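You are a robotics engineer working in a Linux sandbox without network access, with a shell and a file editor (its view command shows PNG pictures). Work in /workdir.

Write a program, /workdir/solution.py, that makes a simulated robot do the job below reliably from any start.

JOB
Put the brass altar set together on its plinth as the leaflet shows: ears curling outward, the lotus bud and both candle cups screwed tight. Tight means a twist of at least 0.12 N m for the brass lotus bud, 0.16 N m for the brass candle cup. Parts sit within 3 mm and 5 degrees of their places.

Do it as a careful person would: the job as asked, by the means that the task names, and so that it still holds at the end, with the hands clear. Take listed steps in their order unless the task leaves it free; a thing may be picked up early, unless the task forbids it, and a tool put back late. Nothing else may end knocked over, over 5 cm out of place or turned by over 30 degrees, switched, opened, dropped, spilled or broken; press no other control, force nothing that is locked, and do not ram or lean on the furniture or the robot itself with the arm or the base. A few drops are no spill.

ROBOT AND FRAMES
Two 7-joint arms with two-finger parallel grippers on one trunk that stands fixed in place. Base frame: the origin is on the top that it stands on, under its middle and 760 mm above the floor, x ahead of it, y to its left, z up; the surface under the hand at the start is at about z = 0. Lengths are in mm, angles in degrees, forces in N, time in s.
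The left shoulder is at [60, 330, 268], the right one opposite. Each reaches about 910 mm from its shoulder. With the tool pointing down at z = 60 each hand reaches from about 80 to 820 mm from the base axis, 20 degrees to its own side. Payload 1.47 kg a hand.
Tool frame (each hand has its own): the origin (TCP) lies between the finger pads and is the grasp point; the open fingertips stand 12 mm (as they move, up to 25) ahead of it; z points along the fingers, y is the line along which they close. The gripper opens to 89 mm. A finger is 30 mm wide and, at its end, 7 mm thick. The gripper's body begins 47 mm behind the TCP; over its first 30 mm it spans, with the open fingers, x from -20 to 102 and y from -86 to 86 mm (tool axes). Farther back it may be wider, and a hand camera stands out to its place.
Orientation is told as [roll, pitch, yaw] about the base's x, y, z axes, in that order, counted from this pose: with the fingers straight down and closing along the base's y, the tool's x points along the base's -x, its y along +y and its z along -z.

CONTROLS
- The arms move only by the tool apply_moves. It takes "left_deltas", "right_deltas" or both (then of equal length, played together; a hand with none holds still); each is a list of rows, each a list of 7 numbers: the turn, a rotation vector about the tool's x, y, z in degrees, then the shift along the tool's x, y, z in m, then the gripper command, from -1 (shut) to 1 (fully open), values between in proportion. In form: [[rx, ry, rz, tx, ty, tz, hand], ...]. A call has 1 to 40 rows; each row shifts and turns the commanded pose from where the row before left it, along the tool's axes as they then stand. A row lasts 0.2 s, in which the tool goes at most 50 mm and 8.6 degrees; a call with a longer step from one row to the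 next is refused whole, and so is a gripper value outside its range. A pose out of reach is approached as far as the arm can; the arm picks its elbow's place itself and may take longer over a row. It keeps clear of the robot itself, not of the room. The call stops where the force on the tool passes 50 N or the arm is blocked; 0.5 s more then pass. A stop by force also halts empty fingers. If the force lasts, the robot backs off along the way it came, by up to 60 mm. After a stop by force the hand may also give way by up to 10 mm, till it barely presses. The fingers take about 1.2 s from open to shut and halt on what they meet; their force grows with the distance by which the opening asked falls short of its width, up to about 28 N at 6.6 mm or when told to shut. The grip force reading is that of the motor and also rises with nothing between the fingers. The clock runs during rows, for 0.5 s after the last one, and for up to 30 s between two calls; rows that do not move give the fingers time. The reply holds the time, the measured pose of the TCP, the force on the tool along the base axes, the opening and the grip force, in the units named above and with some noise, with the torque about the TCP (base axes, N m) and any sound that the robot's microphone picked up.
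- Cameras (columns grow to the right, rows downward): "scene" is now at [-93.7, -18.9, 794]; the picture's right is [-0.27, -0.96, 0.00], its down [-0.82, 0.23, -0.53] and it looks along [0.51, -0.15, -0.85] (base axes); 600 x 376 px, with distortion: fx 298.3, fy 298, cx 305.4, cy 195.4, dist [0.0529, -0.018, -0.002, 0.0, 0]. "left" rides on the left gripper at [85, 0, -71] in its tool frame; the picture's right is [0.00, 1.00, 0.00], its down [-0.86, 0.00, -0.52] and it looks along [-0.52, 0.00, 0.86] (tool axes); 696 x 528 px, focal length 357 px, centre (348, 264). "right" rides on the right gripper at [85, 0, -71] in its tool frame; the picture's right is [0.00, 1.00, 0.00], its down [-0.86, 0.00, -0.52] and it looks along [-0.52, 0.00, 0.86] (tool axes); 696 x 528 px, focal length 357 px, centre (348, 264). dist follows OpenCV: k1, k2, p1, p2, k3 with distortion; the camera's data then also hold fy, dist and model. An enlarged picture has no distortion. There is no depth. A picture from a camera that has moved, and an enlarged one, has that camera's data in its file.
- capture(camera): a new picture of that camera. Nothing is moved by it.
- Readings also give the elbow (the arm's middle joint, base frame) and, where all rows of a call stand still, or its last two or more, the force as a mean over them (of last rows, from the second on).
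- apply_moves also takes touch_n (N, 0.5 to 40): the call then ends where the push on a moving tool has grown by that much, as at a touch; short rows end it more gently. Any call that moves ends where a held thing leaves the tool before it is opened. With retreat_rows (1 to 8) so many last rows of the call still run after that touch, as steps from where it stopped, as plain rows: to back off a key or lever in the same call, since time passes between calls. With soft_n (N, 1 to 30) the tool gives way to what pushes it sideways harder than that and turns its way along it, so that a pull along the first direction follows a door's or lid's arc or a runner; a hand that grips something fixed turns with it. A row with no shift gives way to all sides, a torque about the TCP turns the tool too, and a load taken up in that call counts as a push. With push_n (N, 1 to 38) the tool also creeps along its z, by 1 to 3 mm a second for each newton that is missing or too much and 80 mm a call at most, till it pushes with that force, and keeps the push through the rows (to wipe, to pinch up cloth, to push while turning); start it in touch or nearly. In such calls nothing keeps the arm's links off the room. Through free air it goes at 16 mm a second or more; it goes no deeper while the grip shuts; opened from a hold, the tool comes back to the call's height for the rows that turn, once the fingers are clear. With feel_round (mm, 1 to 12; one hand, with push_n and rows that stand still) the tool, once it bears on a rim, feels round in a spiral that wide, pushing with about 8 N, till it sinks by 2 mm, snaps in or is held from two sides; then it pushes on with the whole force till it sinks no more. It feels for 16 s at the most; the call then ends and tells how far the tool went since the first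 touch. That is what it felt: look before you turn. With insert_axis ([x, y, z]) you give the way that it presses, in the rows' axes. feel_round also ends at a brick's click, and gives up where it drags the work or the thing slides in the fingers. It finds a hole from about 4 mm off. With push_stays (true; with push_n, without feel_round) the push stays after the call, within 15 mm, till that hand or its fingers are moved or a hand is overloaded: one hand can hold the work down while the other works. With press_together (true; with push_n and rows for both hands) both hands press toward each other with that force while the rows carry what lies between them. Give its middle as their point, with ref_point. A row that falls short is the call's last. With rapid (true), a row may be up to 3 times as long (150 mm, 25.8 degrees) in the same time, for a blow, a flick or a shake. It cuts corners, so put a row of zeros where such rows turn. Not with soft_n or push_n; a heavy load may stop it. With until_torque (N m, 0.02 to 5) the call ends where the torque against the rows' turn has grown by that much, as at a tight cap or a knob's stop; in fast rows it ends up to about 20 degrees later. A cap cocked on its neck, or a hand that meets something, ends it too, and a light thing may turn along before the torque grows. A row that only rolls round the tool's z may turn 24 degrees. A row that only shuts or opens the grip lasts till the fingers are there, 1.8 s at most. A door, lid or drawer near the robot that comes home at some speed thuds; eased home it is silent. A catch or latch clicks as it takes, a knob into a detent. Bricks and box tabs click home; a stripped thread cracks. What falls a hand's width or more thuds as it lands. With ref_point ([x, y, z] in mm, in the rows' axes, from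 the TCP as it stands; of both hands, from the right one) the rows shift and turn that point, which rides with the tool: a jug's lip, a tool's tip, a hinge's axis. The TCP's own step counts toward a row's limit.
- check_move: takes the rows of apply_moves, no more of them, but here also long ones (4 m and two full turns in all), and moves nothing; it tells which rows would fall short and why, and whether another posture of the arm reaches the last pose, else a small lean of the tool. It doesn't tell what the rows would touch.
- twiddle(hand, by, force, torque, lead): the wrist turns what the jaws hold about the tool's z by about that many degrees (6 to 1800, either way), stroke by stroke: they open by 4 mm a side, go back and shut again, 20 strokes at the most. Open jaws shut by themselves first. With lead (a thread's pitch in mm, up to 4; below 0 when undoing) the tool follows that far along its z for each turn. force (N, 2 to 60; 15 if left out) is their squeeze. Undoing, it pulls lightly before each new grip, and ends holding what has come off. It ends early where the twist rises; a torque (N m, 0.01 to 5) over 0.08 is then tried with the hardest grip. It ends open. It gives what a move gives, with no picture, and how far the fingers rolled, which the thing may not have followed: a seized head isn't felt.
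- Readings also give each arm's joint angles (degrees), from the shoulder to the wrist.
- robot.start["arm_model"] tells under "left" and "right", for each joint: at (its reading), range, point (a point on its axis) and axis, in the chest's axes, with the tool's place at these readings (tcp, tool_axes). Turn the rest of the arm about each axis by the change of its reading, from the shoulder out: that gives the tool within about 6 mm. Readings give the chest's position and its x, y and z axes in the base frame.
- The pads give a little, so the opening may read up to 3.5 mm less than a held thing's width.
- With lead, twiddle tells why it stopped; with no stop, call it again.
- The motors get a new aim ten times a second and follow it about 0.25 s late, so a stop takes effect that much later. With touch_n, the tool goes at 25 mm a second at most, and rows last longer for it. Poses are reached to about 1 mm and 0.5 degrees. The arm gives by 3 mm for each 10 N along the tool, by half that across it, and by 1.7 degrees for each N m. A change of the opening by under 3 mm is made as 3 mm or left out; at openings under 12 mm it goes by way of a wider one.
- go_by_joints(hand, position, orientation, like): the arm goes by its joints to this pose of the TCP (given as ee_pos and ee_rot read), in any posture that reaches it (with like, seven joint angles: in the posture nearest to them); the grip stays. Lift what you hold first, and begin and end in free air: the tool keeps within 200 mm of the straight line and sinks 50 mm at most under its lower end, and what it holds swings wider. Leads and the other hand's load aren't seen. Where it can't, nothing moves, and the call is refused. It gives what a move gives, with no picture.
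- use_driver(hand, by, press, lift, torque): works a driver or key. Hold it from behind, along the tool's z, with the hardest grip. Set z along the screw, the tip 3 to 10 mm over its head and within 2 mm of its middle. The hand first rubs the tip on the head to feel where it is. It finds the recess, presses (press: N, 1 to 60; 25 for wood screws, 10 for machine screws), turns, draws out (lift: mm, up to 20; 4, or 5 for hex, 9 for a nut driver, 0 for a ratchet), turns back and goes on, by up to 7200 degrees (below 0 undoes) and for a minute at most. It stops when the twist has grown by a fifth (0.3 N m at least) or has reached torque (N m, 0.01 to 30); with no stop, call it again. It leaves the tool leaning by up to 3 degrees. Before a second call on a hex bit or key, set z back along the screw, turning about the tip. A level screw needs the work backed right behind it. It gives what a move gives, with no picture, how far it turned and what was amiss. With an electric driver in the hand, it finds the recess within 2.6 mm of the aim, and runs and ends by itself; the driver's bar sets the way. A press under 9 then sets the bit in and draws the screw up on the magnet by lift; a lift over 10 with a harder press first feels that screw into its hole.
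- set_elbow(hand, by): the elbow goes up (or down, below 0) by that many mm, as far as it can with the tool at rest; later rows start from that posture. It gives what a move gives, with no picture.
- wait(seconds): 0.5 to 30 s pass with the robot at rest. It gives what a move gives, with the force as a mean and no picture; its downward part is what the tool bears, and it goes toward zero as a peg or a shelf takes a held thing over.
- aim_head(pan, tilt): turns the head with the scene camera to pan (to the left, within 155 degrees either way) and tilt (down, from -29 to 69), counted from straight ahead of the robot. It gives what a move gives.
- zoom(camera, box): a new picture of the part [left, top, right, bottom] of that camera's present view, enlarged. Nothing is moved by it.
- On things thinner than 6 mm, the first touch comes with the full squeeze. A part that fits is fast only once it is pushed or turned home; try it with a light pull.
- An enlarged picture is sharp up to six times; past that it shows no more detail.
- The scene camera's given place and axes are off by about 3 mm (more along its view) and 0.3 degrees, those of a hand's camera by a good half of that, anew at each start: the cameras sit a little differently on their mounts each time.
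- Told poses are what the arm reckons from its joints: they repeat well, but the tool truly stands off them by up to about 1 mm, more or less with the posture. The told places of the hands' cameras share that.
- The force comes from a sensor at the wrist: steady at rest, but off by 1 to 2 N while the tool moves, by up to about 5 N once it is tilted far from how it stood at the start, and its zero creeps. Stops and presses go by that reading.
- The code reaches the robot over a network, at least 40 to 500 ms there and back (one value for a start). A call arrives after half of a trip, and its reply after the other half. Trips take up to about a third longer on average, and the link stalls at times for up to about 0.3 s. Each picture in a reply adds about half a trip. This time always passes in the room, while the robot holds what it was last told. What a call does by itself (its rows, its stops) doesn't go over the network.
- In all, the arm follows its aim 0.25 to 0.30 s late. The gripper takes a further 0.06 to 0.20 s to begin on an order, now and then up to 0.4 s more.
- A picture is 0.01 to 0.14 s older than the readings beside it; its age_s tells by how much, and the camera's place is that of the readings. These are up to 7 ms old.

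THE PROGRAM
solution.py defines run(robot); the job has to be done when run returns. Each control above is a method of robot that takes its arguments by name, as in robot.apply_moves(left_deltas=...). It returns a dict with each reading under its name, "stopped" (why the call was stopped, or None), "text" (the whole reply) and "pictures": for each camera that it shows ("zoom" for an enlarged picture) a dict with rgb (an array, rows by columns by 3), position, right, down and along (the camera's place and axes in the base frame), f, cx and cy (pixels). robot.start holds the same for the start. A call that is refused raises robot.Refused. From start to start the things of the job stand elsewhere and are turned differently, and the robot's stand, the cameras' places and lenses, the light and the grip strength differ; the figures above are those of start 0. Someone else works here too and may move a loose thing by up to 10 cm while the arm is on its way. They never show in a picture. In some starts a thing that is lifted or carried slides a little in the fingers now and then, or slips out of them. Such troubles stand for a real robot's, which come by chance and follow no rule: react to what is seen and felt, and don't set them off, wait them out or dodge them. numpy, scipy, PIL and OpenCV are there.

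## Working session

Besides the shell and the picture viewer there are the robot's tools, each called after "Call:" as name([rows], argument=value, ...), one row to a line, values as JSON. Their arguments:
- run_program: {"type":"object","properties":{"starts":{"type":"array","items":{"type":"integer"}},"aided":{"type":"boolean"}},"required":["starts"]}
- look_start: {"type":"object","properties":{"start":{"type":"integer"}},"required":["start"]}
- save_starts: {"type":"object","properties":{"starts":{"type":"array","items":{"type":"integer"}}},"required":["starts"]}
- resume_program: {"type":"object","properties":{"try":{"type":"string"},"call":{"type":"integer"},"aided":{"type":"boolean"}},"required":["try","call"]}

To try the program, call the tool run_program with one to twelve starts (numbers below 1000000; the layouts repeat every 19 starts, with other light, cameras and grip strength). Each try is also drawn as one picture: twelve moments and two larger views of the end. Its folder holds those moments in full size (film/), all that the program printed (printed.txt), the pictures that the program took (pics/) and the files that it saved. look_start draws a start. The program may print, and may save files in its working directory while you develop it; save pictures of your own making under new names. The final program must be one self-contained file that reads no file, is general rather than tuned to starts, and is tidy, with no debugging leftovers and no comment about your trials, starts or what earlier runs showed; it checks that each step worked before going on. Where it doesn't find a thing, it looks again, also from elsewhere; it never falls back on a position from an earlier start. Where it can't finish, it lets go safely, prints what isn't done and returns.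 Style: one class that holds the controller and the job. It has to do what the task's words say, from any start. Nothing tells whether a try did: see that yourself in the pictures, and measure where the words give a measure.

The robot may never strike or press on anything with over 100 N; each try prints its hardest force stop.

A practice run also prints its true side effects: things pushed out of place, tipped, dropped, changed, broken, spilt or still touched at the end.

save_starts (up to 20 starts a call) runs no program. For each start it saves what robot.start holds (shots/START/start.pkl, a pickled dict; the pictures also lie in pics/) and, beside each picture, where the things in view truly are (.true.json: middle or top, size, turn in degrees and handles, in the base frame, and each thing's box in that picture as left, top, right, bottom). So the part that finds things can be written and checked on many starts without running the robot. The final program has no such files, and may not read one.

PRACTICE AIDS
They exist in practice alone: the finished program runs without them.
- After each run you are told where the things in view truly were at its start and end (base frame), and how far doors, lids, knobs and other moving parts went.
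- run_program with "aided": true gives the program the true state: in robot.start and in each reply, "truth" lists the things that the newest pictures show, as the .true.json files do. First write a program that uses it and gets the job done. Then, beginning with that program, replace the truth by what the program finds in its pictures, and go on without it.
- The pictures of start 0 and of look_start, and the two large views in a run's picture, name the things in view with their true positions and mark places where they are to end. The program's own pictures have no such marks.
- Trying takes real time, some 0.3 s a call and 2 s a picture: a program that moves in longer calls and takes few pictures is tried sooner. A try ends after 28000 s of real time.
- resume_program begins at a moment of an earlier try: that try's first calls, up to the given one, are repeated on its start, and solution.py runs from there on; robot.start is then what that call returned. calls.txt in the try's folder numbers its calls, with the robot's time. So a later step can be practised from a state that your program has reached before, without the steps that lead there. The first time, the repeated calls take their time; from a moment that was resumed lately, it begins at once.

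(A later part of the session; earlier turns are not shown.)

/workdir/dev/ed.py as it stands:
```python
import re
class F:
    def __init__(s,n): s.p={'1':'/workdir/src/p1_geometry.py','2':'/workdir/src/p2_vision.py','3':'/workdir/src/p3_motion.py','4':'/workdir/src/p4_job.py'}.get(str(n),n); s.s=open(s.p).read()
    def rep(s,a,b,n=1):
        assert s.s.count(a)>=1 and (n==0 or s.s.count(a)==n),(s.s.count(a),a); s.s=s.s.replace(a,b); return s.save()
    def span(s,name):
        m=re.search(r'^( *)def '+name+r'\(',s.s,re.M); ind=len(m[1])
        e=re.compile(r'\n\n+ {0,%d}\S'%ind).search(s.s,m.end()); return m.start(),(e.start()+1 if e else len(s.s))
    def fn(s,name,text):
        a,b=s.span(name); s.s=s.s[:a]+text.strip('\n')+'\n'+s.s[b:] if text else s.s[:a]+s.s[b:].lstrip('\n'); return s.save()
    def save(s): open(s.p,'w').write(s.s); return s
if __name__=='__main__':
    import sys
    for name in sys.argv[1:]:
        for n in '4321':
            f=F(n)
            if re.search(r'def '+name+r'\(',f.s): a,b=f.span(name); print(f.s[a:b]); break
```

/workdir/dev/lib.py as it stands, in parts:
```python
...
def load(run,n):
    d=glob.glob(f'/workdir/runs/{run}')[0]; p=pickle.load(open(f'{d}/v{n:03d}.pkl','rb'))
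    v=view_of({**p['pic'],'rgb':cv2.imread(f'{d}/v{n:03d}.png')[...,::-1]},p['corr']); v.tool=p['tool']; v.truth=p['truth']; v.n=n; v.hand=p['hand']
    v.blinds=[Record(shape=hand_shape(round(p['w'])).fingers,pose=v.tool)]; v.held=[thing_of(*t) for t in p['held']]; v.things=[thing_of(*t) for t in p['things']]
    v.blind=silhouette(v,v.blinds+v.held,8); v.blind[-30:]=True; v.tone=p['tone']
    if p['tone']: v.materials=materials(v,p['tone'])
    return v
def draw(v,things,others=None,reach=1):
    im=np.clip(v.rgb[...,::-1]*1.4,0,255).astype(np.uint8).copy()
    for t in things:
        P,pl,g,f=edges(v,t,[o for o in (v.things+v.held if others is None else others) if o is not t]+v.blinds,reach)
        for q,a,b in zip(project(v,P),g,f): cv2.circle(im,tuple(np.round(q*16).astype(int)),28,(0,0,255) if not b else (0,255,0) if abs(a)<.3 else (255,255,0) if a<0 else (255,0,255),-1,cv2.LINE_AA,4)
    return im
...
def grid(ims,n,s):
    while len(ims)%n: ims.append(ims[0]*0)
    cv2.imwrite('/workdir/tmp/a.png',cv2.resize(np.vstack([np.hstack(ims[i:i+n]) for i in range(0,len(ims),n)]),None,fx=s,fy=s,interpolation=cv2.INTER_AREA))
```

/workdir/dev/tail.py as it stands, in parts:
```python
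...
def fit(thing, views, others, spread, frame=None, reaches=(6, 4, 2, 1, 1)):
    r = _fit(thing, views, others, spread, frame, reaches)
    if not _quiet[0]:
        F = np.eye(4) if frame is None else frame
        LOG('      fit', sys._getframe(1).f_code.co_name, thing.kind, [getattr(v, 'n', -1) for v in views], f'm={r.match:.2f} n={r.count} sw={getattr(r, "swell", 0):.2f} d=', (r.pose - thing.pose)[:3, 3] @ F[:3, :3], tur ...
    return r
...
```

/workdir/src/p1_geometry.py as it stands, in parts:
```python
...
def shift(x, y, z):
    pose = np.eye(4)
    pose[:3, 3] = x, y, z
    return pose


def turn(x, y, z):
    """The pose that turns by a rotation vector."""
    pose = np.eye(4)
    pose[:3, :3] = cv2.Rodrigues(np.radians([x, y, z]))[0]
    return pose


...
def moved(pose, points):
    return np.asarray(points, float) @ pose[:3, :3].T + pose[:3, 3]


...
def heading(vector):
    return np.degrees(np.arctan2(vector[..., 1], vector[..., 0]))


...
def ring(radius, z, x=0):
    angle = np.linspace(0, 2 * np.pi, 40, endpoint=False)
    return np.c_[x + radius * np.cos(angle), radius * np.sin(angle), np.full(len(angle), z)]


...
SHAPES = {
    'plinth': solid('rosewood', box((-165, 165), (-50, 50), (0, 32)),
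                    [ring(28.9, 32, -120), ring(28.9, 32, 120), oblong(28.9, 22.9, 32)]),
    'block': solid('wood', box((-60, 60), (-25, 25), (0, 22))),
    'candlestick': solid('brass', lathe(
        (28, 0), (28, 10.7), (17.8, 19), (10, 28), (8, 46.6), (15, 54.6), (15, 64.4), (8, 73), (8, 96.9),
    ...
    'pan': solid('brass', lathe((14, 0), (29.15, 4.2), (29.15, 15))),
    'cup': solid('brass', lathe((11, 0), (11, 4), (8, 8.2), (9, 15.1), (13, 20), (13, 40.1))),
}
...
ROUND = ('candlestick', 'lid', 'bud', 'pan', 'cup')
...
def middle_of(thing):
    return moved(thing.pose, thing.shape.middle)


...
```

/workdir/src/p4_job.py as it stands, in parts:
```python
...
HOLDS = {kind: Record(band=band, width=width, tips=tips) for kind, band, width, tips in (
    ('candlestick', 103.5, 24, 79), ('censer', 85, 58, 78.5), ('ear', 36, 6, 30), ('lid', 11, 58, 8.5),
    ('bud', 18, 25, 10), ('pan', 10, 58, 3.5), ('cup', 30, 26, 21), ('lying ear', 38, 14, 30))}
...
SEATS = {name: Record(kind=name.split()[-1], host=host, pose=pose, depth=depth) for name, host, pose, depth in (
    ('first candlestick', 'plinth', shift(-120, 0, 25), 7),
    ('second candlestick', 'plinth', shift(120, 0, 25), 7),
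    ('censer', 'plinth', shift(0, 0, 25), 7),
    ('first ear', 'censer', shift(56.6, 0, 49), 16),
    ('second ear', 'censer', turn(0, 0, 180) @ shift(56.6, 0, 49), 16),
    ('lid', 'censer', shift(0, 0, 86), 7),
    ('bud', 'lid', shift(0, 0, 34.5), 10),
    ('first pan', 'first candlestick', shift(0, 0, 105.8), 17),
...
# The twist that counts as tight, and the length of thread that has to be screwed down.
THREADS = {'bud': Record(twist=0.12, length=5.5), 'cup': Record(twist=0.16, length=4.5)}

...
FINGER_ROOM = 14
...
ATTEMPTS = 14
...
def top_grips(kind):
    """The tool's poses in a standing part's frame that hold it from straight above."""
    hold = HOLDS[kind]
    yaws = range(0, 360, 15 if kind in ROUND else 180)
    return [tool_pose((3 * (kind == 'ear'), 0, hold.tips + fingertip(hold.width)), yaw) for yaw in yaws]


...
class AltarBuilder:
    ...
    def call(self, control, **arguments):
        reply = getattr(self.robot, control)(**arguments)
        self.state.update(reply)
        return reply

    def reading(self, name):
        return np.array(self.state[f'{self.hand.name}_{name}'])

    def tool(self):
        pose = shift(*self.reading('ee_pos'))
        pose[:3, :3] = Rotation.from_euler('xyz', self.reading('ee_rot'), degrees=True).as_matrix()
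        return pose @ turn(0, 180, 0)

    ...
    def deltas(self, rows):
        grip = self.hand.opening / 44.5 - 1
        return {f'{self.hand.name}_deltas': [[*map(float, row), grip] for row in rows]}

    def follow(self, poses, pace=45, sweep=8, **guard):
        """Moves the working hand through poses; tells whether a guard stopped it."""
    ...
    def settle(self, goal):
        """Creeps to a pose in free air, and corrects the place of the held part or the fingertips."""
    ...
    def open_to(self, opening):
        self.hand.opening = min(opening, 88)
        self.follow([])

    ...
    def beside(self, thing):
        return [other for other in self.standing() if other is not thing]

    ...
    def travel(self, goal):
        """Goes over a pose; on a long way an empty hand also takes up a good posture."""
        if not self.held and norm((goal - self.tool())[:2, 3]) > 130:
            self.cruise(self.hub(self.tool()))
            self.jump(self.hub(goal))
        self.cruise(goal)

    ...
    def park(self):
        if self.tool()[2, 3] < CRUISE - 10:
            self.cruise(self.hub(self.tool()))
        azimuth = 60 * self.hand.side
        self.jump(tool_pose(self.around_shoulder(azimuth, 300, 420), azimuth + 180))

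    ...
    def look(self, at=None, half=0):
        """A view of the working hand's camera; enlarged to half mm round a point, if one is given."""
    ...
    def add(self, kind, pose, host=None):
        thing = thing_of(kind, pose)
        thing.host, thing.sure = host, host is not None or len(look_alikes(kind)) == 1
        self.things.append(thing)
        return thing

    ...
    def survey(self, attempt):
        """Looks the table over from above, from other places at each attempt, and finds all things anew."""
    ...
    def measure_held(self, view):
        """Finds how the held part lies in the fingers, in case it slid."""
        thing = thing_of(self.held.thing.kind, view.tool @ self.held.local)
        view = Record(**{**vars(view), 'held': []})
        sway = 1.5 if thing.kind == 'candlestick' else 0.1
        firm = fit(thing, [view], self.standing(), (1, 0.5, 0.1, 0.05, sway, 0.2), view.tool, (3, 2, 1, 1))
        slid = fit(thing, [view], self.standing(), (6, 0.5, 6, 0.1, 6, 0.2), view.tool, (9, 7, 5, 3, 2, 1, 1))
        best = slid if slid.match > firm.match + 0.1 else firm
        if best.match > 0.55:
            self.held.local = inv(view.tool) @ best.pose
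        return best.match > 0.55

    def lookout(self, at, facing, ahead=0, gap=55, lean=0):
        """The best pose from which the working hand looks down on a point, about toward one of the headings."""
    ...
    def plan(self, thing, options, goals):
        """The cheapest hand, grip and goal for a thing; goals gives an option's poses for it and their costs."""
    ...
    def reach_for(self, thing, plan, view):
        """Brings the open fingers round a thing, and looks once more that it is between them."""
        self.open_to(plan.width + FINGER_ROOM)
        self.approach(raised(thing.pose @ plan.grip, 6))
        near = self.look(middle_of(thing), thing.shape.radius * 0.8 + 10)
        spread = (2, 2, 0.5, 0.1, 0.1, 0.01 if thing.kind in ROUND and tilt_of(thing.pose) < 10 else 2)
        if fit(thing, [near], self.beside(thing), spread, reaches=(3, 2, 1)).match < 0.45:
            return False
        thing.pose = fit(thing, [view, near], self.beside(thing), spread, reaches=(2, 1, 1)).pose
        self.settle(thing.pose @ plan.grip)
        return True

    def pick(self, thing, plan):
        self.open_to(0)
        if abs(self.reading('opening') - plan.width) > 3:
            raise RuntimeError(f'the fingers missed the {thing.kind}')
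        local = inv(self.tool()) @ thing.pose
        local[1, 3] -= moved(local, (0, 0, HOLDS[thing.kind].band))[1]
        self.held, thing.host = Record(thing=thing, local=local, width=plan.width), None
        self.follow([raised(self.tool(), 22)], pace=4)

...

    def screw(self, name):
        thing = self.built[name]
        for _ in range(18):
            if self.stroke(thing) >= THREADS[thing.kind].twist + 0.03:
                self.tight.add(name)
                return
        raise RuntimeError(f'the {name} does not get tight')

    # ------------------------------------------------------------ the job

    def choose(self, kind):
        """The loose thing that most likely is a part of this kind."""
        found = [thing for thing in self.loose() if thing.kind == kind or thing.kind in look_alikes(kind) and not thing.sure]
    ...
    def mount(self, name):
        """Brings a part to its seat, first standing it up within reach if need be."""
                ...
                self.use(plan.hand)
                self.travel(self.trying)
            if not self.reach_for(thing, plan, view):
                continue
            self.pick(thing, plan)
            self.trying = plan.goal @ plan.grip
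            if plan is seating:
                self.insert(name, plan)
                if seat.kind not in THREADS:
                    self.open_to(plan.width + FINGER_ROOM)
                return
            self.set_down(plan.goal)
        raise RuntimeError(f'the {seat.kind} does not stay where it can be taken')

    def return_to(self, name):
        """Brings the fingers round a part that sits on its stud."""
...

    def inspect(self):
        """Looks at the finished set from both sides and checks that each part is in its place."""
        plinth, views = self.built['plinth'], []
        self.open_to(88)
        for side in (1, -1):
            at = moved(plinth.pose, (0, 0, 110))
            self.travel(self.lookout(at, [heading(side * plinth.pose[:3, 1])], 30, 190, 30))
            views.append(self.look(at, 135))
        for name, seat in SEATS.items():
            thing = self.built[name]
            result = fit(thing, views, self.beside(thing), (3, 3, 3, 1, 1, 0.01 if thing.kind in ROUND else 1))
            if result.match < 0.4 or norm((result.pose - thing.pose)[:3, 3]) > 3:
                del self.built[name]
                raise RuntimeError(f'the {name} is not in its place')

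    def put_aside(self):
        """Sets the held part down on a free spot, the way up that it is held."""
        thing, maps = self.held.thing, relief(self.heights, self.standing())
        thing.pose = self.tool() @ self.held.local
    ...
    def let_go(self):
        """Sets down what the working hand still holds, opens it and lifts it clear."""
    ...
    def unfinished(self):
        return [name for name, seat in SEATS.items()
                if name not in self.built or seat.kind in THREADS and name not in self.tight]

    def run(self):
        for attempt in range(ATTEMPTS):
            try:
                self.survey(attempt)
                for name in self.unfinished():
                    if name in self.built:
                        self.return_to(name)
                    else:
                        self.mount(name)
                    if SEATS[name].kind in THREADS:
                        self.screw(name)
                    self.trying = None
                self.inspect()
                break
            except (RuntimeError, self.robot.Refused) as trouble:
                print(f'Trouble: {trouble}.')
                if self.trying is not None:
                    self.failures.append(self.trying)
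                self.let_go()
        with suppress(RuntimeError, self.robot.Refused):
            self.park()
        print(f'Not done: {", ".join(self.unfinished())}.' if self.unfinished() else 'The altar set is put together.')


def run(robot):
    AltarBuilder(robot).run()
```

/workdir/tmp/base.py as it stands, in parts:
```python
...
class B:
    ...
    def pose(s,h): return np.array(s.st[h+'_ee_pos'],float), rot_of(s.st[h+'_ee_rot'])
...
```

```bash
cd /workdir; grep -v "^   #" runs/017_start0/log.txt | grep -v "^>stroke\|^>pick\|^>hover\|^>examine\|^>insert\|^>plan" | cut -c1-180 | sed 's/  */ /g' | awk '/twist/{printf "%s",$0; next}{print}'; echo; sed -n '/>screw bud/,/>mount first pan/p' runs/017_start0/log.txt | sed 's/  */ /g' | cut -c1-150 | (head -n 12; echo ...; tail -n 22)
```

```text
>return_to bud real=0
 look 57 #253 [bud [401.0, -108.0, 171.0] y18.0 t0]
 fit measure lid [57] m=0.83 n=63 sw=0.04 d= [0.37 0.5 0.16] [-0. -0. 0.] at [ 401.31 -108.21 112. ]
 plan (np.float64(11.0), 'right', 'lean', 0, 0, 'goal', array([ 401.39, -108.21, 146.5 ]), [[33.0, -9.0, -0.0, 134.0, 0.0, 54.0, 91.0], [33.0, -9.0, -0.0, 134.0, 0.0, 54.0, 9
>screw bud real=12
 twist 0.03 twist 0.0 twist 0.03 twist -0.01 twist 0.01 twist 0.02 twist 0.03 twist 0.01 twist 0.02 twist 0.09000000000000001 twist 0.09 twist 0.11 twist 0.21333333333333335>mount first pan real=317
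 look 58 #369 [ear [353.0, -61.0, 113.0] y136.0 t0] [bud [401.0, -108.0, 165.0] y-42.0 t0]
 identify pan -> pan [58] m=0.93 n=261 sw=-0.03 tilt=0 mid [ 322.65 -274.59 7.49] was [ 324. -276. 7.55]
 plan (np.float64(7.3), 'right', 'lean', 0, 0, 'goal', array([ 487.59, -191.23, 130.86]), [[12.0, -10.0, -0.0, 170.0, -0.0, 20.0, -93.0], [18.0, 1.0, -0.0, 128.0, 0.0, 51.0, 
 look 59 #373
 fit reach_for pan [59] m=0.96 n=259 sw=-0.03 d= [ 0.74 -0.67 0.37] [0.1 0.05 0. ] at [ 323.4 -275.27 0.35]
 fit reach_for pan [58, 59] m=0.87 n=520 sw=-0.25 d= [0.59 0.1 1.19] [0.07 0.02 0. ] at [ 323.25 -274.49 1.17]
 look 60 #380 [pan [488.0, -192.0, 209.0] y67.0 t0]
 fit measure candlestick [60] m=0.92 n=121 sw=0.12 d= [ 1. -0.67 0.16] [-0.25 0.1 -0. ] at [ 488.49 -191.61 25.22]
 look 61 #381
 fit measure_held pan [61] m=0.96 n=234 sw=-0.24 d= [0.02 0.11 0.05] [ 0. 0.15 -0.02] at [ 487.72 -192.98 203.36]
 fit measure_held pan [61] m=0.95 n=235 sw=0.00 d= [-0.37 0.11 0.53] [ 0.01 0.77 -0.02] at [ 487.44 -193.26 202.88]
 look 62 #384 [pan [489.0, -190.0, 166.0] y10.0 t0]
 fit measure candlestick [62] m=0.96 n=97 sw=0.12 d= [-0.21 -0.14 0.79] [ 0.08 0.06 -0. ] at [ 488.28 -191.75 26.01]
 fit measure candlestick [60, 62] m=0.90 n=220 sw=0.08 d= [-0.11 -0.12 0.34] [ 0.04 -0.03 -0. ] at [ 488.38 -191.73 25.56]
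 fit measure_held pan [62] m=0.97 n=158 sw=-0.21 d= [-0.01 0.01 0.06] [ 0. 0.08 -0.03] at [ 488.67 -191.45 160.33]
 fit measure_held pan [62] m=0.97 n=159 sw=-0.00 d= [-0.35 -0.03 0.44] [ 0.01 0.58 -0.03] at [ 488.35 -191.34 159.94]
>mount second pan real=373
 look 63 #394 [pan [489.0, -190.0, 138.0] y10.0 t0]
 identify pan -> pan [63] m=0.93 n=260 sw=0.04 tilt=0 mid [ 620.47 -410.44 7.55] was [ 622. -412. 7.55]
 plan (np.float64(1.5), 'right', 'lean', 0, 0, 'goal', array([311.55, -27.92, 130.78]), [[-8.0, 34.0, -0.0, 105.0, -0.0, 41.0, 67.0], [50.0, -9.0, -0.0, 139.0, 0.0, 50.0, 123.
 look 64 #398
 fit reach_for pan [64] m=0.96 n=258 sw=0.02 d= [0.4 0.38 0.68] [-0.11 -0.01 -0. ] at [ 620.87 -410.06 0.72]
 fit reach_for pan [63, 64] m=0.91 n=518 sw=-0.19 d= [ 0.64 -0.33 1.41] [-0.07 -0.02 -0. ] at [ 621.11 -410.77 1.46]
 look 65 #404 [pan [310.0, -28.0, 208.0] y99.0 t0]
 fit measure candlestick [65] m=0.92 n=120 sw=0.12 d= [ 1.24 -0.18 0.24] [-0.23 0.1 0. ] at [312.56 -27.94 25.22]
 look 66 #405
 fit measure_held pan [66] m=0.96 n=233 sw=-0.12 d= [-0.48 0.09 0.02] [-0. 0.09 -0. ] at [309.8 -28.95 201.27]
 fit measure_held pan [66] m=0.94 n=234 sw=-0.00 d= [-0.55 0.1 0.14] [-0.01 0.61 0.01] at [309.75 -29. 201.15]
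 look 67 #408 [pan [313.0, -27.0, 167.0] y41.0 t0]
 fit measure candlestick [67] m=0.96 n=99 sw=0.09 d= [ 0.44 -0.02 0.72] [0.08 0.02 0. ] at [313. -27.96 25.94]
 fit measure candlestick [65, 67] m=0.92 n=220 sw=0.15 d= [0.05 0.03 0. ] [0.01 0.01 0. ] at [312.61 -27.91 25.22]
 fit measure_held pan [67] m=0.81 n=205 sw=-0.12 d= [0. 0.04 0.03] [-0.01 0.06 0. ] at [313.06 -27.57 160. ]
 fit measure_held pan [67] m=0.81 n=204 sw=-0.00 d= [-0.13 0.02 0.19] [-0.02 0.44 0.01] at [312.93 -27.53 159.84]
>mount first cup real=437
 look 68 #421 [pan [313.0, -27.0, 138.0] y41.0 t0]
 identify cup -> cup [68] m=0.82 n=204 sw=-0.02 tilt=83 mid [ 534.74 -473.23 13.78] was [ 536. -474. 13.36]
 plan (np.float64(26.2), 'right', 'lean', 42, 41, 'goal', array([ 542.96, -459.71, 0. ]), [[-24.0, 56.0, -1.0, 68.0, 15.0, 96.0, -163.0], [-8.0, 20.0, 4.0, 132.0, -84.0, 3
 look 69 #426
 fit reach_for cup [69] m=1.00 n=185 sw=0.03 d= [ 0.08 0.43 -0.01] [-0.01 -0. 0.09] at [ 520.78 -458.67 11.45]
 fit reach_for cup [68, 69] m=0.85 n=391 sw=-0.01 d= [0.03 0.32 0.11] [-0.02 -0.02 0.14] at [ 520.74 -458.78 11.57]
>set_down real=465
 look 70 #437 [cup [544.0, -459.0, 20.0] y25.0 t0]
 identify cup -> cup [70] m=0.68 n=168 sw=0.05 tilt=0 mid [ 543.1 -460.25 20.09] was [ 542.96 -459.71 20.05]
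 plan (np.float64(1.5), 'right', 'lean', 0, 0, 'goal', array([ 488.62, -191.64, 135.56]), [[-15.0, 22.0, -0.0, 122.0, -0.0, 37.0, 60.0], [18.0, -0.0, -0.0, 125.0, -0.0, 55.0,
 look 71 #441
 fit reach_for cup [71] m=0.71 n=190 sw=0.03 d= [0.29 0.27 0.39] [-0.04 0.03 0. ] at [ 543.39 -459.99 0.43]
 fit reach_for cup [70, 71] m=0.69 n=360 sw=-0.03 d= [ 0.38 -0.08 0.79] [0. 0.03 0. ] at [ 543.49 -460.34 0.83]
 look 72 #447 [cup [489.0, -192.0, 223.0] y145.0 t0]
 fit measure candlestick [72] m=0.94 n=34 sw=0.09 d= [0.04 0.16 0.23] [0. 0. 0.] at [ 488.42 -191.57 25.79]
 look 73 #448
 fit measure_held cup [73] m=0.95 n=84 sw=0.03 d= [-0.58 0.15 -0.02] [-0. 0.02 -0. ] at [ 488.9 -193.23 203.9 ]
 fit measure_held cup [73] m=0.95 n=84 sw=0.01 d= [-0.45 0.15 -0.11] [ 0. 0.17 -0. ] at [ 488.99 -193.14 203.99]
 look 74 #451 [cup [489.0, -190.0, 180.0] y148.0 t0]
 fit measure candlestick [74] m=1.00 n=47 sw=0.06 d= [0.3 0.18 0.16] [ 0. 0. -0.] at [ 488.72 -191.39 25.95]
 fit measure candlestick [72, 74] m=0.98 n=82 sw=0.06 d= [0.24 0.17 0.16] [-0. -0.01 0. ] at [ 488.66 -191.4 25.95]
 fit measure_held cup [74] m=1.00 n=12 sw=0.01 d= [-0.03 -0.01 -0. ] [ 0. 0. -0.] at [ 489.04 -191.6 160.29]
 fit measure_held cup [74] m=0.12 n=40 sw=-0.01 d= [14.57 0.03 13.16] [ 0. 2.28 -0. ] at [ 498.8 -180.8 147.07]
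>screw first cup real=530
 twist 0.03 twist 0.02 twist 0.03 twist 0.03 twist 0.02 twist 0.02 twist 0.28>mount second cup real=740
 look 75 #517 [cup [489.0, -190.0, 155.0] y-95.0 t0]
 identify cup -> cup [75] m=0.98 n=184 sw=-0.04 tilt=84 mid [ 298.5 -444.28 13.17] was [ 302. -446. 13.36]
 plan (np.float64(10.1), 'right', 'lean', 36, 48, 'goal', array([ 363.11, -505.3 , 0. ]), [[-30.0, 3.0, -18.0, 154.0, 40.0, 52.0, 24.0], [-25.0, 14.0, 22.0, 146.0, -65.0, 
 look 76 #521
 fit reach_for cup [76] m=0.97 n=153 sw=0.02 d= [0.37 0.25 0.26] [-0.11 0.03 0.3 ] at [ 304.05 -424.8 11.2 ]
 fit reach_for cup [75, 76] m=0.97 n=336 sw=-0.08 d= [ 0.13 -0.11 0.41] [-0.03 0.01 0.33] at [ 303.81 -425.16 11.35]
>set_down real=765
 look 77 #532 [cup [363.0, -505.0, 20.0] y2.0 t0]
 identify cup -> cup [77] m=0.68 n=169 sw=0.05 tilt=0 mid [ 362.27 -505.17 20.09] was [ 363.11 -505.3 20.05]
 plan (np.float64(1.6), 'right', 'lean', 0, 0, 'goal', array([313.05, -27.67, 135.22]), [[-30.0, -1.0, -0.0, 154.0, -0.0, 27.0, -0.0], [50.0, -11.0, -0.0, 137.0, 0.0, 55.0, 78
 look 78 #536
 fit reach_for cup [78] m=0.69 n=191 sw=0.06 d= [-0.25 -0.23 0.48] [-0.05 -0. 0. ] at [ 362.03 -505.41 0.52]
 fit reach_for cup [77, 78] m=0.68 n=359 sw=-0.07 d= [ 0.34 -0.42 1.11] [-0.04 0.03 0. ] at [ 362.62 -505.59 1.15]
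 look 79 #542 [cup [316.0, -27.0, 223.0] y77.0 t0]
 fit measure candlestick [79] m=0.89 n=35 sw=0.16 d= [0.55 0.12 0.4 ] [ 0. 0. -0.] at [313.16 -27.79 25.63]
 look 80 #543
 fit measure_held cup [80] m=1.00 n=89 sw=-0.06 d= [0.31 0.1 0.03] [ 0.01 -0.01 0. ] at [316.83 -27.14 204.52]
 fit measure_held cup [80] m=1.00 n=89 sw=-0.00 d= [-0.03 0.1 0.44] [ 0.02 0.11 -0. ] at [316.59 -27.37 204.1 ]
 look 81 #546 [cup [312.0, -27.0, 180.0] y80.0 t0]
 fit measure candlestick [81] m=0.95 n=44 sw=0.11 d= [-0.05 0.24 0.32] [-0.01 -0.01 -0. ] at [313.11 -27.55 25.94]
 fit measure candlestick [79, 81] m=0.91 n=78 sw=0.13 d= [-0.18 0.01 0. ] [-0. -0. -0.] at [312.98 -27.78 25.63]
 fit measure_held cup [81] m=0.56 n=18 sw=-0.05 d= [-1.5 1.01 -0.01] [-0.01 -0.01 -0. ] at [312.53 -29.17 161.17]
 fit measure_held cup [81] m=0.13 n=39 sw=-0.01 d= [13.59 0.16 13.31] [-0. 1.89 0. ] at [321.99 -17.38 147.85]
>screw second cup real=911
 twist 0.01 twist 0.02 twist 0.03 twist 0.01 twist 0.03 twist 0.02 twist 0.28>inspect real=1136
 look 82 #629 [pan [312.0, -26.0, 137.0] y-177.0 t0] [cup [313.0, -26.0, 155.0] y-147.0 t0]
 look 83 #633
 fit inspect candlestick [82, 83] m=0.68 n=283 sw=0.04 d= [-0.11 0.7 -1.02] [0.09 0.74 0. ] at [ 488.55 -190.71 24.93]
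 fit inspect candlestick [82, 83] m=0.94 n=289 sw=0.09 d= [-1.4 0.77 -0.69] [ 0.23 -0.16 -0. ] at [311.58 -27.01 24.94]
 fit inspect censer [82, 83] m=0.59 n=393 sw=-0.34 d= [ 0.98 -0.36 -0.57] [ 0.16 -0.54 -1.4 ] at [ 400.81 -109.43 25.34]
 fit inspect ear [82, 83] m=0.95 n=169 sw=-0.18 d= [ 1.6 -0.89 -0.64] [-0.71 0.68 -1.36] at [360.13 -71.37 74.35]
 fit inspect ear [82, 83] m=0.85 n=185 sw=-0.16 d= [ 1.12 1.47 -0.52] [ 1.7 -1.47 -1.56] at [ 442.4 -146.24 74.3 ]
 fit inspect lid [82, 83] m=0.72 n=196 sw=-0.16 d= [-0.28 -1.08 0.02] [-0.35 -2.33 -0. ] at [ 401.04 -109.29 112.02]
 fit inspect bud [82, 83] m=0.82 n=136 sw=0.01 d= [-1.05 -1.96 -2.27] [-0.23 -0.15 -0. ] at [ 400.34 -110.16 144.22]
 !! inspect the bud is not in its place
>let_go real=1158

>screw bud real=12
>stroke bud real=12
 #258 t=514.4 apply1 r p 400.8 -108.1 183.9 r -0.1 -0.3 121.9 F 0.4 0.2 0.3 Tz -0.01 w 38.9 g 0 q 35 -9 -2 134 0 55 91
 #259 t=517.8 apply13 r p 401.4 -108.7 183.9 r 0.0 0.1 -1.5 F 0.5 0.1 0.5 Tz -0.01 w 38.9 g 0 q 53 -9 -20 134 -4 55 -142
 #260 t=519.2 apply3 touch_n=4 r p 401.8 -107.4 181.2 r 0.0 0.1 1.5 F 0.5 0.1 0.1 Tz 0.0 w 38.9 g 0 q 53 -9 -20 134 -4 54 -146
 #261 t=520.5 apply2 touch_n=4 r p 401.5 -108.4 182.2 r 0.0 0.1 1.5 F 0.4 0.2 0.0 Tz 0.0 w 38.9 g 0 q 53 -9 -20 134 -4 55 -146
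 #262 t=522.1 apply1 r p 401.5 -108.4 182.1 r 0.0 0.1 1.4 F 0.4 0.2 0.3 Tz -0.01 w 23.9 g 29 q 53 -9 -20 134 -4 55 -146
 #263 t=525.4 apply11 push_n=8 r p 401.7 -107.4 181.8 r 0.1 0.1 131.8 F -2.0 -1.5 7.5 Tz 0.02 w 23.9 g 28 q 32 -8 1 134 0 54 81
 #264 t=527.0 apply4 push_n=1 r p 401.2 -107.9 181.7 r -0.1 0.1 131.8 F -0.5 -0.5 2.4 Tz 0.0 w 23.9 g 28 q 32 -9 1 134 0 54 81
 #265 t=528.5 apply1 r p 401.3 -108.0 180.6 r -0.1 0.1 131.8 F 0.5 0.2 0.2 Tz 0.0 w 38.9 g 0 q 32 -9 1 135 0 54 81
 twist 0.03
>stroke bud real=34
...
 #347 t=688.0 apply4 push_n=1 r p 401.2 -107.4 177.9 r 0.4 0.1 132.0 F -1.7 0.1 1.1 Tz 0.04 w 24.8 g 28 q 13 -8 20 134 3 54 78
 #348 t=689.4 apply1 r p 401.6 -107.6 178.0 r 0.5 0.1 132.0 F 0.8 -0.2 0.0 Tz 0.0 w 38.3 g 0 q 13 -8 20 134 3 54 78
 twist 0.11
>stroke bud real=264
 #349 t=690.5 apply1 r p 401.5 -107.6 178.0 r 0.5 0.1 132.0 F 0.8 -0.4 -0.1 Tz 0.0 w 38.3 g 0 q 13 -8 20 134 3 54 78
 #350 t=693.9 apply13 r p 401.5 -108.0 178.4 r -0.2 0.0 -4.6 F 0.8 -0.1 0.0 Tz 0.0 w 38.3 g 0 q 28 -8 5 135 1 54 -143
 #351 t=695.5 apply4 touch_n=4 r p 401.5 -108.1 181.6 r 0.0 0.4 1.9 F 0.9 0.0 -0.3 Tz -0.01 w 38.3 g 0 q 28 -8 4 134 1 55 -150
 #352 t=697.1 apply1 r p 401.4 -108.4 181.7 r -0.1 0.4 1.9 F 0.2 -1.1 0.1 Tz -0.01 w 24.8 g 28 q 28 -8 4 134 1 55 -150
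 #353 t=700.5 apply11 push_n=8 r p 401.8 -107.6 181.3 r 0.2 -0.2 132.4 F -2.7 -0.6 8.1 Tz 0.12 w 24.8 g 28 q 12 -9 20 134 4 54 77
 #354 t=702.1 apply4 push_n=10 r p 402.4 -107.4 180.8 r 0.3 0.1 124.2 F -2.1 -1.3 9.0 Tz 0.07 w 24.8 g 28 q 12 -9 21 134 4 55 86
 #355 t=703.7 apply4 push_n=11 r p 402.7 -107.0 180.2 r 0.3 -0.1 116.3 F -1.8 -1.6 10.3 Tz 0.13 w 24.5 g 28 q 11 -9 21 134 4 54 94
 #356 t=705.4 apply4 push_n=12 r p 402.7 -107.1 179.9 r 0.1 0.2 108.4 F -2.9 -1.8 12.7 Tz 0.16 w 23.9 g 28 q 10 -9 22 134 4 54 102
 #357 t=707.0 apply4 push_n=13 r p 402.9 -106.9 179.9 r 0.1 0.0 100.2 F -2.7 -2.0 12.7 Tz 0.11 w 23.9 g 28 q 10 -9 23 134 4 54 110
 #358 t=708.6 apply4 push_n=14 r p 403.0 -106.6 179.8 r -0.1 0.0 92.3 F -2.8 -2.1 12.9 Tz 0.15 w 23.9 g 28 q 9 -9 23 134 4 54 118
 #359 t=710.3 apply4 push_n=15 r p 403.4 -106.1 179.8 r 0.1 -0.1 84.5 F -3.1 -1.9 14.3 Tz 0.18 w 23.9 g 28 q 9 -9 24 134 4 54 125
 #360 t=711.9 apply4 push_n=16 r p 403.6 -105.9 179.7 r 0.1 0.1 76.7 F -3.4 -2.1 16.0 Tz 0.19 w 24.5 g 28 q 8 -8 24 134 4 54 133
 #361 t=713.5 apply4 push_n=17 r p 403.9 -105.8 179.2 r -0.1 0.0 68.4 F -3.6 -2.3 17.9 Tz 0.19 w 24.5 g 28 q 8 -9 25 134 4 54 141
 #362 t=715.1 apply4 push_n=18 r p 404.1 -106.0 179.0 r 0.0 -0.1 60.3 F -3.9 -2.0 18.2 Tz 0.23 w 24.5 g 28 q 7 -9 26 134 5 54 149
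 #363 t=716.7 apply4 push_n=1 r p 401.8 -108.0 179.0 r 0.3 0.2 59.9 F 0.6 -0.3 0.7 Tz 0.02 w 24.5 g 28 q 7 -9 25 134 5 54 149
 #364 t=718.0 apply1 r p 401.8 -108.0 179.0 r 0.3 0.2 59.9 F 0.4 -0.2 0.2 Tz 0.0 w 39.2 g 0 q 7 -9 25 134 5 54 149
 twist 0.21333333333333335
>mount first pan real=317
```

View /workdir/runs/017_start0/film.png

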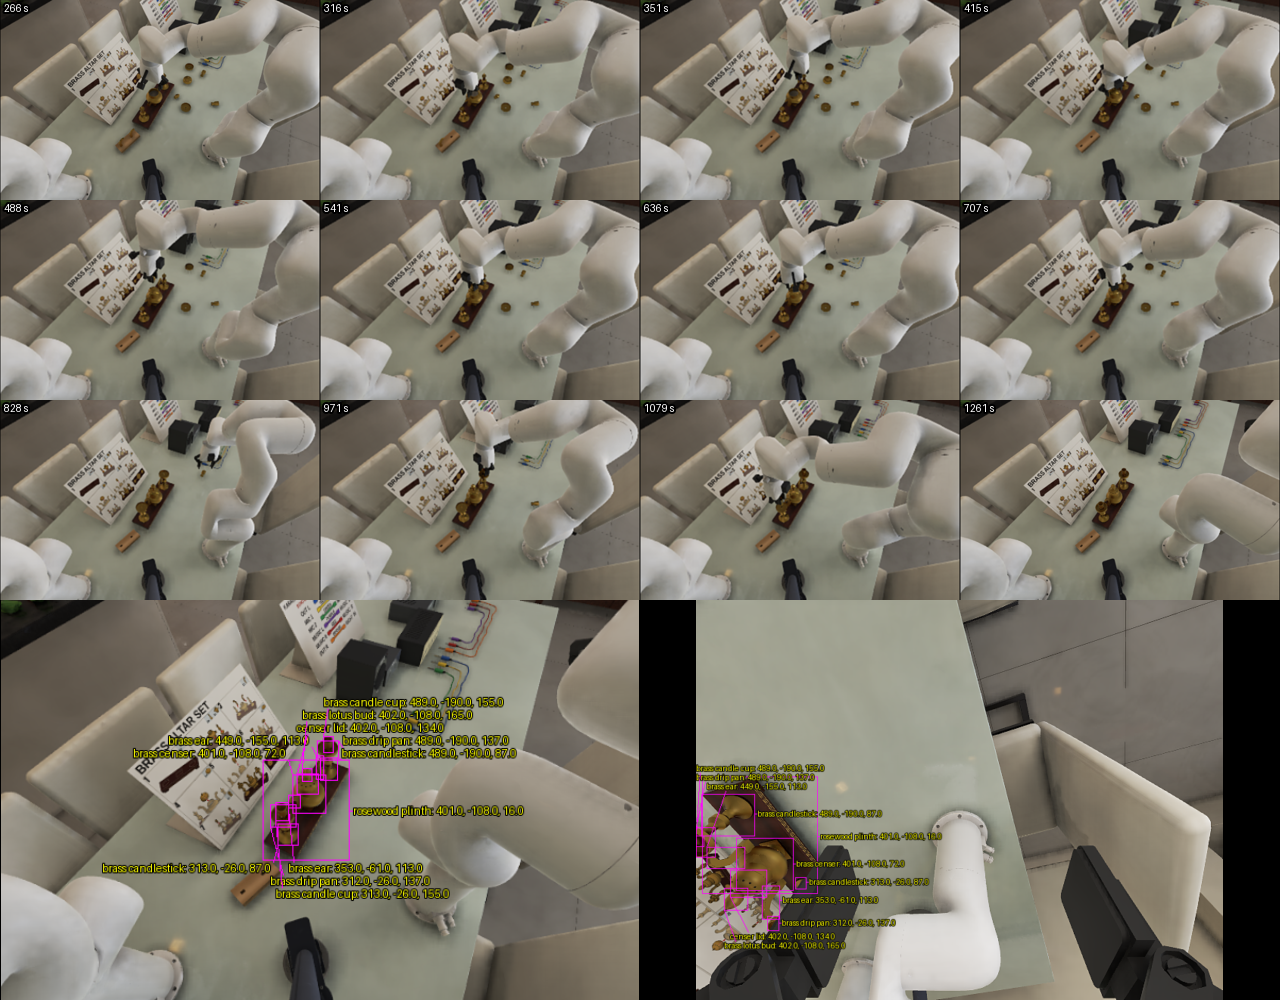

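```bash
cd /workdir; cat > dev/st.sh <<'E'
#!/bin/sh
# compact view of the strokes
awk '/>screw/{print} /push_n=/{for(i=1;i<=NF;i++){if($i=="p")z=$(i+3); if($i=="F")f=$(i+3); if($i=="Tz")t=$(i+1); if($i=="w")w=$(i+1)}; s=s sprintf(" [%s %.0f %s %s]",z,f,t,w); n++} /twist/{ if(n>2) print s, $2; else printf "%s ", $2; s=""; n=0}' $1/log.txt
E
chmod +x dev/st.sh; dev/st.sh runs/017_start0; cd dev; cat > t2.py <<'E'
from lib import *
vs=[load('017*',n) for n in (82,83,74,73)]
grid([draw(v,v.things+v.held,reach=2) for v in vs],2,0.9)
E
python3 t2.py
```

```text
>screw bud real=12
0.03 0.0 0.03 -0.01 0.01 0.02 0.03 0.01 0.02 0.09000000000000001 0.09 0.11  [181.3 8 0.12 24.8] [180.8 9 0.07 24.8] [180.2 10 0.13 24.5] [179.9 13 0.16 23.9] [179.9 13 0.11 23.9] [179.8 13 0.15 23.9] [179.8 14 0.18 23.9] [179.7 16 0.19 24.5] [179.2 18 0.19 24.5] [179.0 18 0.23 24.5] [179.0 1 0.02 24.5] 0.21333333333333335
>screw first cup real=530
0.03 0.02 0.03 0.03 0.02 0.02  [182.5 9 0.17 25.6] [182.5 10 0.22 25.6] [182.4 10 0.19 25.6] [182.6 12 0.22 25.6] [182.4 12 0.22 25.6] [182.4 13 0.21 25.6] [182.5 15 0.32 25.6] [182.5 15 0.19 25.6] [182.4 16 0.23 25.6] [182.5 18 0.26 25.6] [182.5 2 -0.01 25.6] 0.28
>screw second cup real=911
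 [187.5 4 -0.02 25.2] [181.8 8 0.0 25.9] [181.5 0 0.02 25.9] 0.01
0.02 0.03 0.01 0.03 0.02  [181.4 8 0.14 25.6] [181.4 10 0.19 25.6] [181.4 10 0.14 25.6] [181.4 12 0.21 25.6] [181.3 12 0.17 25.6] [181.2 14 0.2 25.6] [181.2 16 0.23 25.9] [181.1 15 0.25 25.9] [180.2 16 0.25 25.9] [179.5 16 0.28 25.9] [179.6 2 0.02 25.9] 0.28
```

View /workdir/tmp/a.png

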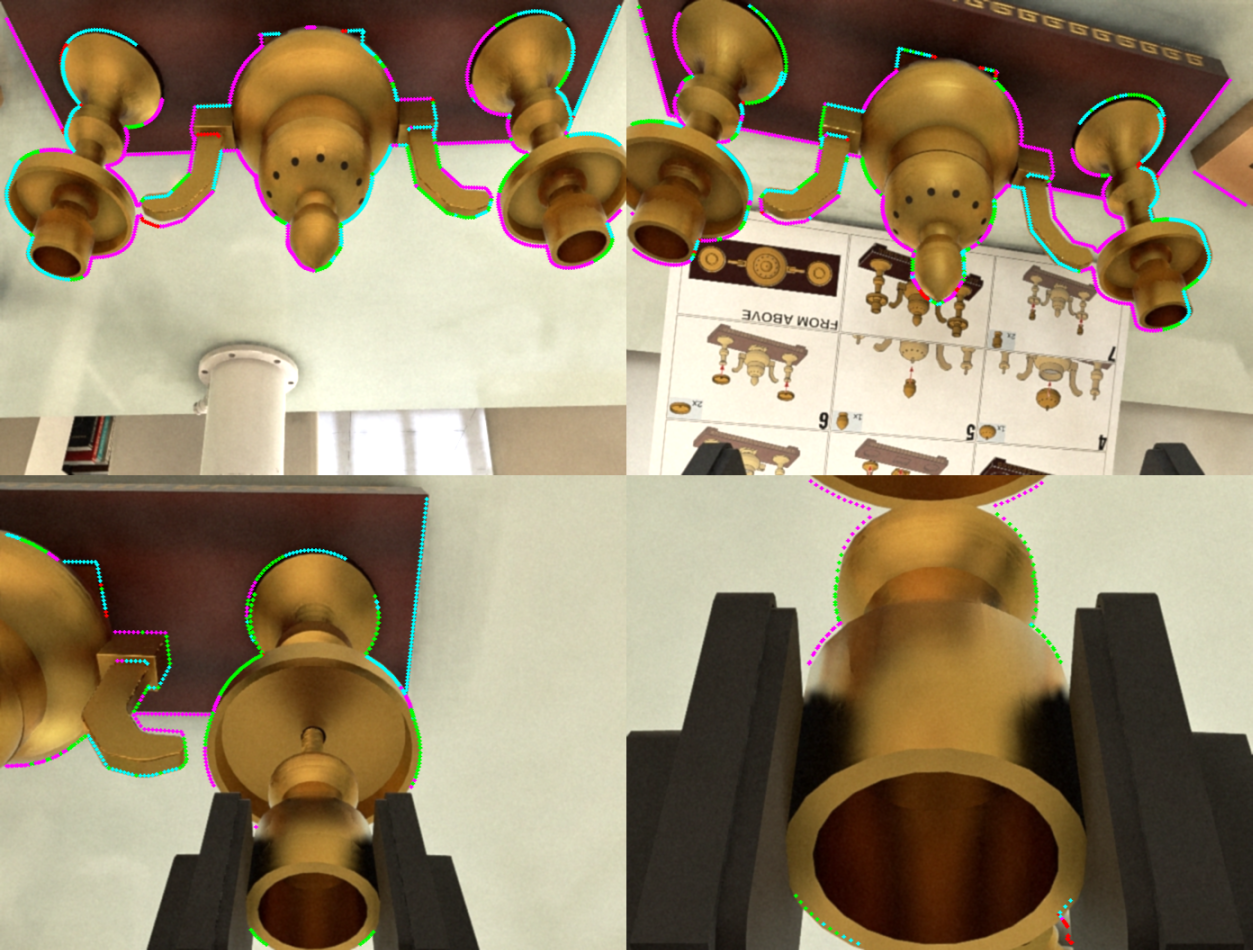

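```bash
cd /workdir/dev; python3 - <<'E'
from ed import *
F(1).rep("(13, 20), (13, 40.1))),","(13, 20), (13, 40.1)), [ring(10.8, 40.1)]),")
f=F(4)
f.rep("shift(0, 0, 34.5), 10)","shift(0, 0, 34), 10.5)").rep("twist=0.12, length=5.5","twist=0.12, length=6")
f.fn('stroke','''
    def stroke(self, thing, final):
        """Turns a part on its stud, pressing it down so that its base cannot spin; gives the twist it took."""
        width = HOLDS[thing.kind].width
        back = -140 - self.reading('joint angles')[6]
        self.follow([self.tool() @ turn(0, 0, back * share) for share in (1 / 3, 2 / 3, 1)], sweep=23)
        grips = [thing.pose @ grip for grip in top_grips(thing.kind)]
        self.settle(max(grips, key=lambda grip: grip[:3, 0] @ self.tool()[:3, 0]))
        self.grip(thing, width)
        height, zero, twists = self.tool()[2, 3], self.reading('wrist_torque')[2], []
        for push in range(9, 20) if final else [7]:
            rows = [[0, 0, 2, 0, 0, 0]] * 5 if final else [[0] * 6] + [[0, 0, 23, 0, 0, 0]] * 12
            self.call('apply_moves', **self.deltas(rows), push_n=push)
            twists.append(self.reading('wrist_torque')[2] - zero)
            if self.tool()[2, 3] < height - 4:  # the fingers slide down the part
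                break
        self.call('apply_moves', **self.deltas([[0] * 6] * 4), push_n=1)
        self.open_to(width + FINGER_ROOM)
        return np.mean(sorted(twists)[-3:])
''')
f.fn('screw','''
    def screw(self, name):
        """Runs a part down its thread till it resists, then tightens it with a growing push."""
        thing, twist_felt = self.built[name], 0
        for _ in range(18):
            final = twist_felt > 0.045
            twist_felt = self.stroke(thing, final)
            if final and twist_felt >= THREADS[thing.kind].twist + 0.04:
                self.tight.add(name)
                return
        raise RuntimeError(f'the {name} does not get tight')
''')
f.rep('''    def pick(self, thing, plan):
        self.open_to(0)
        if abs(self.reading('opening') - plan.width) > 3:
            raise RuntimeError(f'the fingers missed the {thing.kind}')
''','''    def grip(self, thing, width):
        self.open_to(0)
        if abs(self.reading('opening') - width) > 3:
            raise RuntimeError(f'the fingers missed the {thing.kind}')

    def pick(self, thing, plan):
        self.grip(thing, plan.width)
''')
f.rep('''                if seat.kind not in THREADS:
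                    self.open_to(plan.width + FINGER_ROOM)
''','''                self.open_to(plan.width + FINGER_ROOM)
''')
f.rep("""        best = slid if slid.match > firm.match + 0.1 else firm
        if best.match > 0.55:
            self.held.local = inv(view.tool) @ best.pose
        return best.match > 0.55
""","""        best = slid if slid.match > firm.match + 0.1 else firm
        if best.match > 0.55 and best.count > 25:
            self.held.local = inv(view.tool) @ best.pose
""")
f.fn('inspect','''
    def inspect(self):
        """Looks at the finished set from both sides; gives the parts that are not in their places."""
        plinth, views, faults = self.built['plinth'], [], []
        self.open_to(88)
        for side in (1, -1):
            at = moved(plinth.pose, (0, 0, 110))
            self.travel(self.lookout(at, [heading(side * plinth.pose[:3, 1])], 30, 190, 30))
            views.append(self.look(at, 145))
        offsets = {'plinth': 0}
        for name, seat in SEATS.items():
            thing = self.built[name]
            result = fit(thing, views, self.beside(thing), (3, 3, 3, 0.3, 0.3, 0.01 if thing.kind in ROUND else 1))
            offsets[name] = moved(result.pose, thing.shape.middle) - middle_of(thing)
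            if result.match < 0.35 or abs(offsets[name] - offsets[seat.host]).max() > 3:
                faults.append(name)
        return faults
''')
f.fn('run','''
    def run(self):
        faults = []
        for attempt in range(ATTEMPTS):
            try:
                self.survey(attempt)
                for name in self.unfinished():
                    if name in self.built:
                        self.return_to(name)
                    else:
                        self.mount(name)
                    if SEATS[name].kind in THREADS:
                        self.screw(name)
                    self.trying = None
                earlier, faults = faults, self.inspect()
                if faults in ([], earlier):
                    break
            except (RuntimeError, self.robot.Refused) as trouble:
                print(f'Trouble: {trouble}.')
                if self.trying is not None:
                    self.failures.append(self.trying)
                self.let_go()
        with suppress(RuntimeError, self.robot.Refused):
            self.park()
        left = self.unfinished() or faults
        print(f'Not done: {", ".join(left)}.' if left else 'The altar set is put together.')
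''')
E
tail -n 8 ../src/p4_job.py; cat > t2.py <<'E'
from lib import *
for r in (10.6,10.8,11):
  SHAPES['cup'].rims=[ring(r,40.1)]
  for n in (73,74,80,81):
    v=load('017*',n); t=v.held[0]; v.held=[]
    for sp,re in (((1, 0.5, 0.1, 0.05, .1, 0.2),(3,2,1,1)),((6, 0.5, 6, 0.1, 6, 0.2),(9, 7, 5, 3, 2, 1, 1))):
        q=fit(t,[v],v.things,sp,v.tool,re); print(r,n,round(q.match,2),q.count,round(q.swell,2),(q.pose-t.pose)[:3,3]@v.tool[:3,:3],end=' | ')
    print()
E
python3 t2.py; cat plan1.py
```

```text
        with suppress(RuntimeError, self.robot.Refused):
            self.park()
        left = self.unfinished() or faults
        print(f'Not done: {", ".join(left)}.' if left else 'The altar set is put together.')


def run(robot):
    AltarBuilder(robot).run()
10.6 73 0.98 165 -0.05 [-0.5   0.15 -0.05] | 10.6 73 0.97 170 -0.01 [-0.53  0.15  0.2 ] | 
10.6 74 1.0 79 -0.12 [-0.1  -0.    0.01] | 10.6 74 0.95 82 -0.05 [-1.37 -0.    0.87] | 
10.6 80 1.0 173 -0.12 [0.4  0.11 0.  ] | 10.6 80 1.0 176 -0.04 [0.07 0.1  0.53] | 
10.6 81 0.98 83 -0.18 [0.01 0.02 0.02] | 10.6 81 0.83 95 -0.05 [-2.18  0.04  1.46] | 
10.8 73 0.91 164 -0.11 [-0.43  0.15 -0.06] | 10.8 73 0.96 171 -0.02 [-0.67  0.15  0.7 ] | 
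10.8 74 0.99 80 -0.27 [-0.12 -0.    0.03] | 10.8 74 0.99 93 -0.03 [-5.86  0.04  3.36] | 
10.8 80 0.81 174 -0.17 [ 0.47  0.09 -0.03] | 10.8 80 0.99 176 -0.05 [0.1  0.1  0.84] | 
10.8 81 0.69 84 -0.34 [-0.02  0.02  0.04] | 10.8 81 0.9 96 -0.03 [-6.46  0.09  3.9 ] | 
11 73 0.63 166 -0.11 [-0.37  0.17 -0.01] | 11 73 0.87 175 -0.02 [-0.81  0.17  1.2 ] | 
11 74 0.23 81 -0.44 [-0.13 -0.    0.06] | 11 74 0.86 100 -0.01 [-5.93  0.04  4.65] | 
11 80 0.5 176 -0.15 [ 0.44  0.08 -0.02] | 11 80 0.88 180 -0.05 [0.23 0.1  1.08] | 
11 81 0.15 84 -0.49 [-0.03  0.02  0.06] | 11 81 0.76 102 -0.02 [-6.14  0.08  5.12] | 
import sys,glob,pickle,time
import t1
exec(''.join(open('/workdir/src/'+f).read() for f in ('p1_geometry.py','p2_vision.py','p3_motion.py','p4_job.py')))
np.set_printoptions(precision=2,suppress=True,linewidth=200)
import os
for d in sys.argv[1:]:
    n=int(d.split('start')[1])%19
    b=AltarBuilder(Record(start=pickle.load(open(f'/workdir/shots/{n}/start.pkl','rb'))))
    if os.path.exists(d+'/world.pkl'): b.things,b.built,b.heights=pickle.load(open(d+'/world.pkl','rb'))
    else:
        V=t1.survey(d)
        for v in V: v.hand=b.hands[v.hand=='right']; v.held=[]
        b.find_things(V); b.heights=carve(V,b.things)
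        for at, radius, _ in b.posts: cv2.circle(b.heights, cell_of(at).astype(int).tolist(), int((radius + 40) / CELL), 0, -1)
        T=pickle.load(open(d+'/truth.pkl','rb'))
        for t in b.things:
            tr=min(T,key=lambda x:norm(x['centre']-middle_of(t))); k=tr['name'].split()[-1]
            if k!=t.kind: t.kind=k; t.shape=SHAPES[k]; t.pose=resting(k,RESTS[k][tr['tilt']>20],tr['yaw']+90,(*tr['centre'][:2],0))
        pickle.dump((b.things,b.built,b.heights),open(d+'/world.pkl','wb'))
    out=[];t0=time.time()
    for name,seat in SEATS.items():
        t=b.choose(seat.kind); s=seat.kind[:3]+f'(r{norm((middle_of(t)-b.builder.arm.points[0])[:2]):.0f} L{b.lookout(b.hand,middle_of(t),0,[180])[0]:.0f})'
        p=b.plan_seating(t,seat)
        for _ in range(2):
          if not p or p.cost>38 and t.kind!='ear':
            q=b.plan_standing(t)
            if q:
                s+=f' S{q.cost:.0f}{q.hand.name[0]}:{180-tilt_of(t.pose@q.grip):.0f}/{180-tilt_of(q.goal@q.grip):.0f}'; t.pose=q.goal; p=b.plan_seating(t,seat)
            else: s+=' S!!!'
        s+=f' {p.cost:.0f}{p.hand.name[0]}' if p else ' !!!'
        t.pose=b.built[seat.host].pose@seat.pose; t.host=b.built[seat.host]; b.built[name]=t; out.append(s) if s.count('S')>1 or '!' in s or p.cost>25 or 'l:' in s else 0
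    print(n,f'{time.time()-t0:.0f}s',' | '.join(out),flush=True)
```

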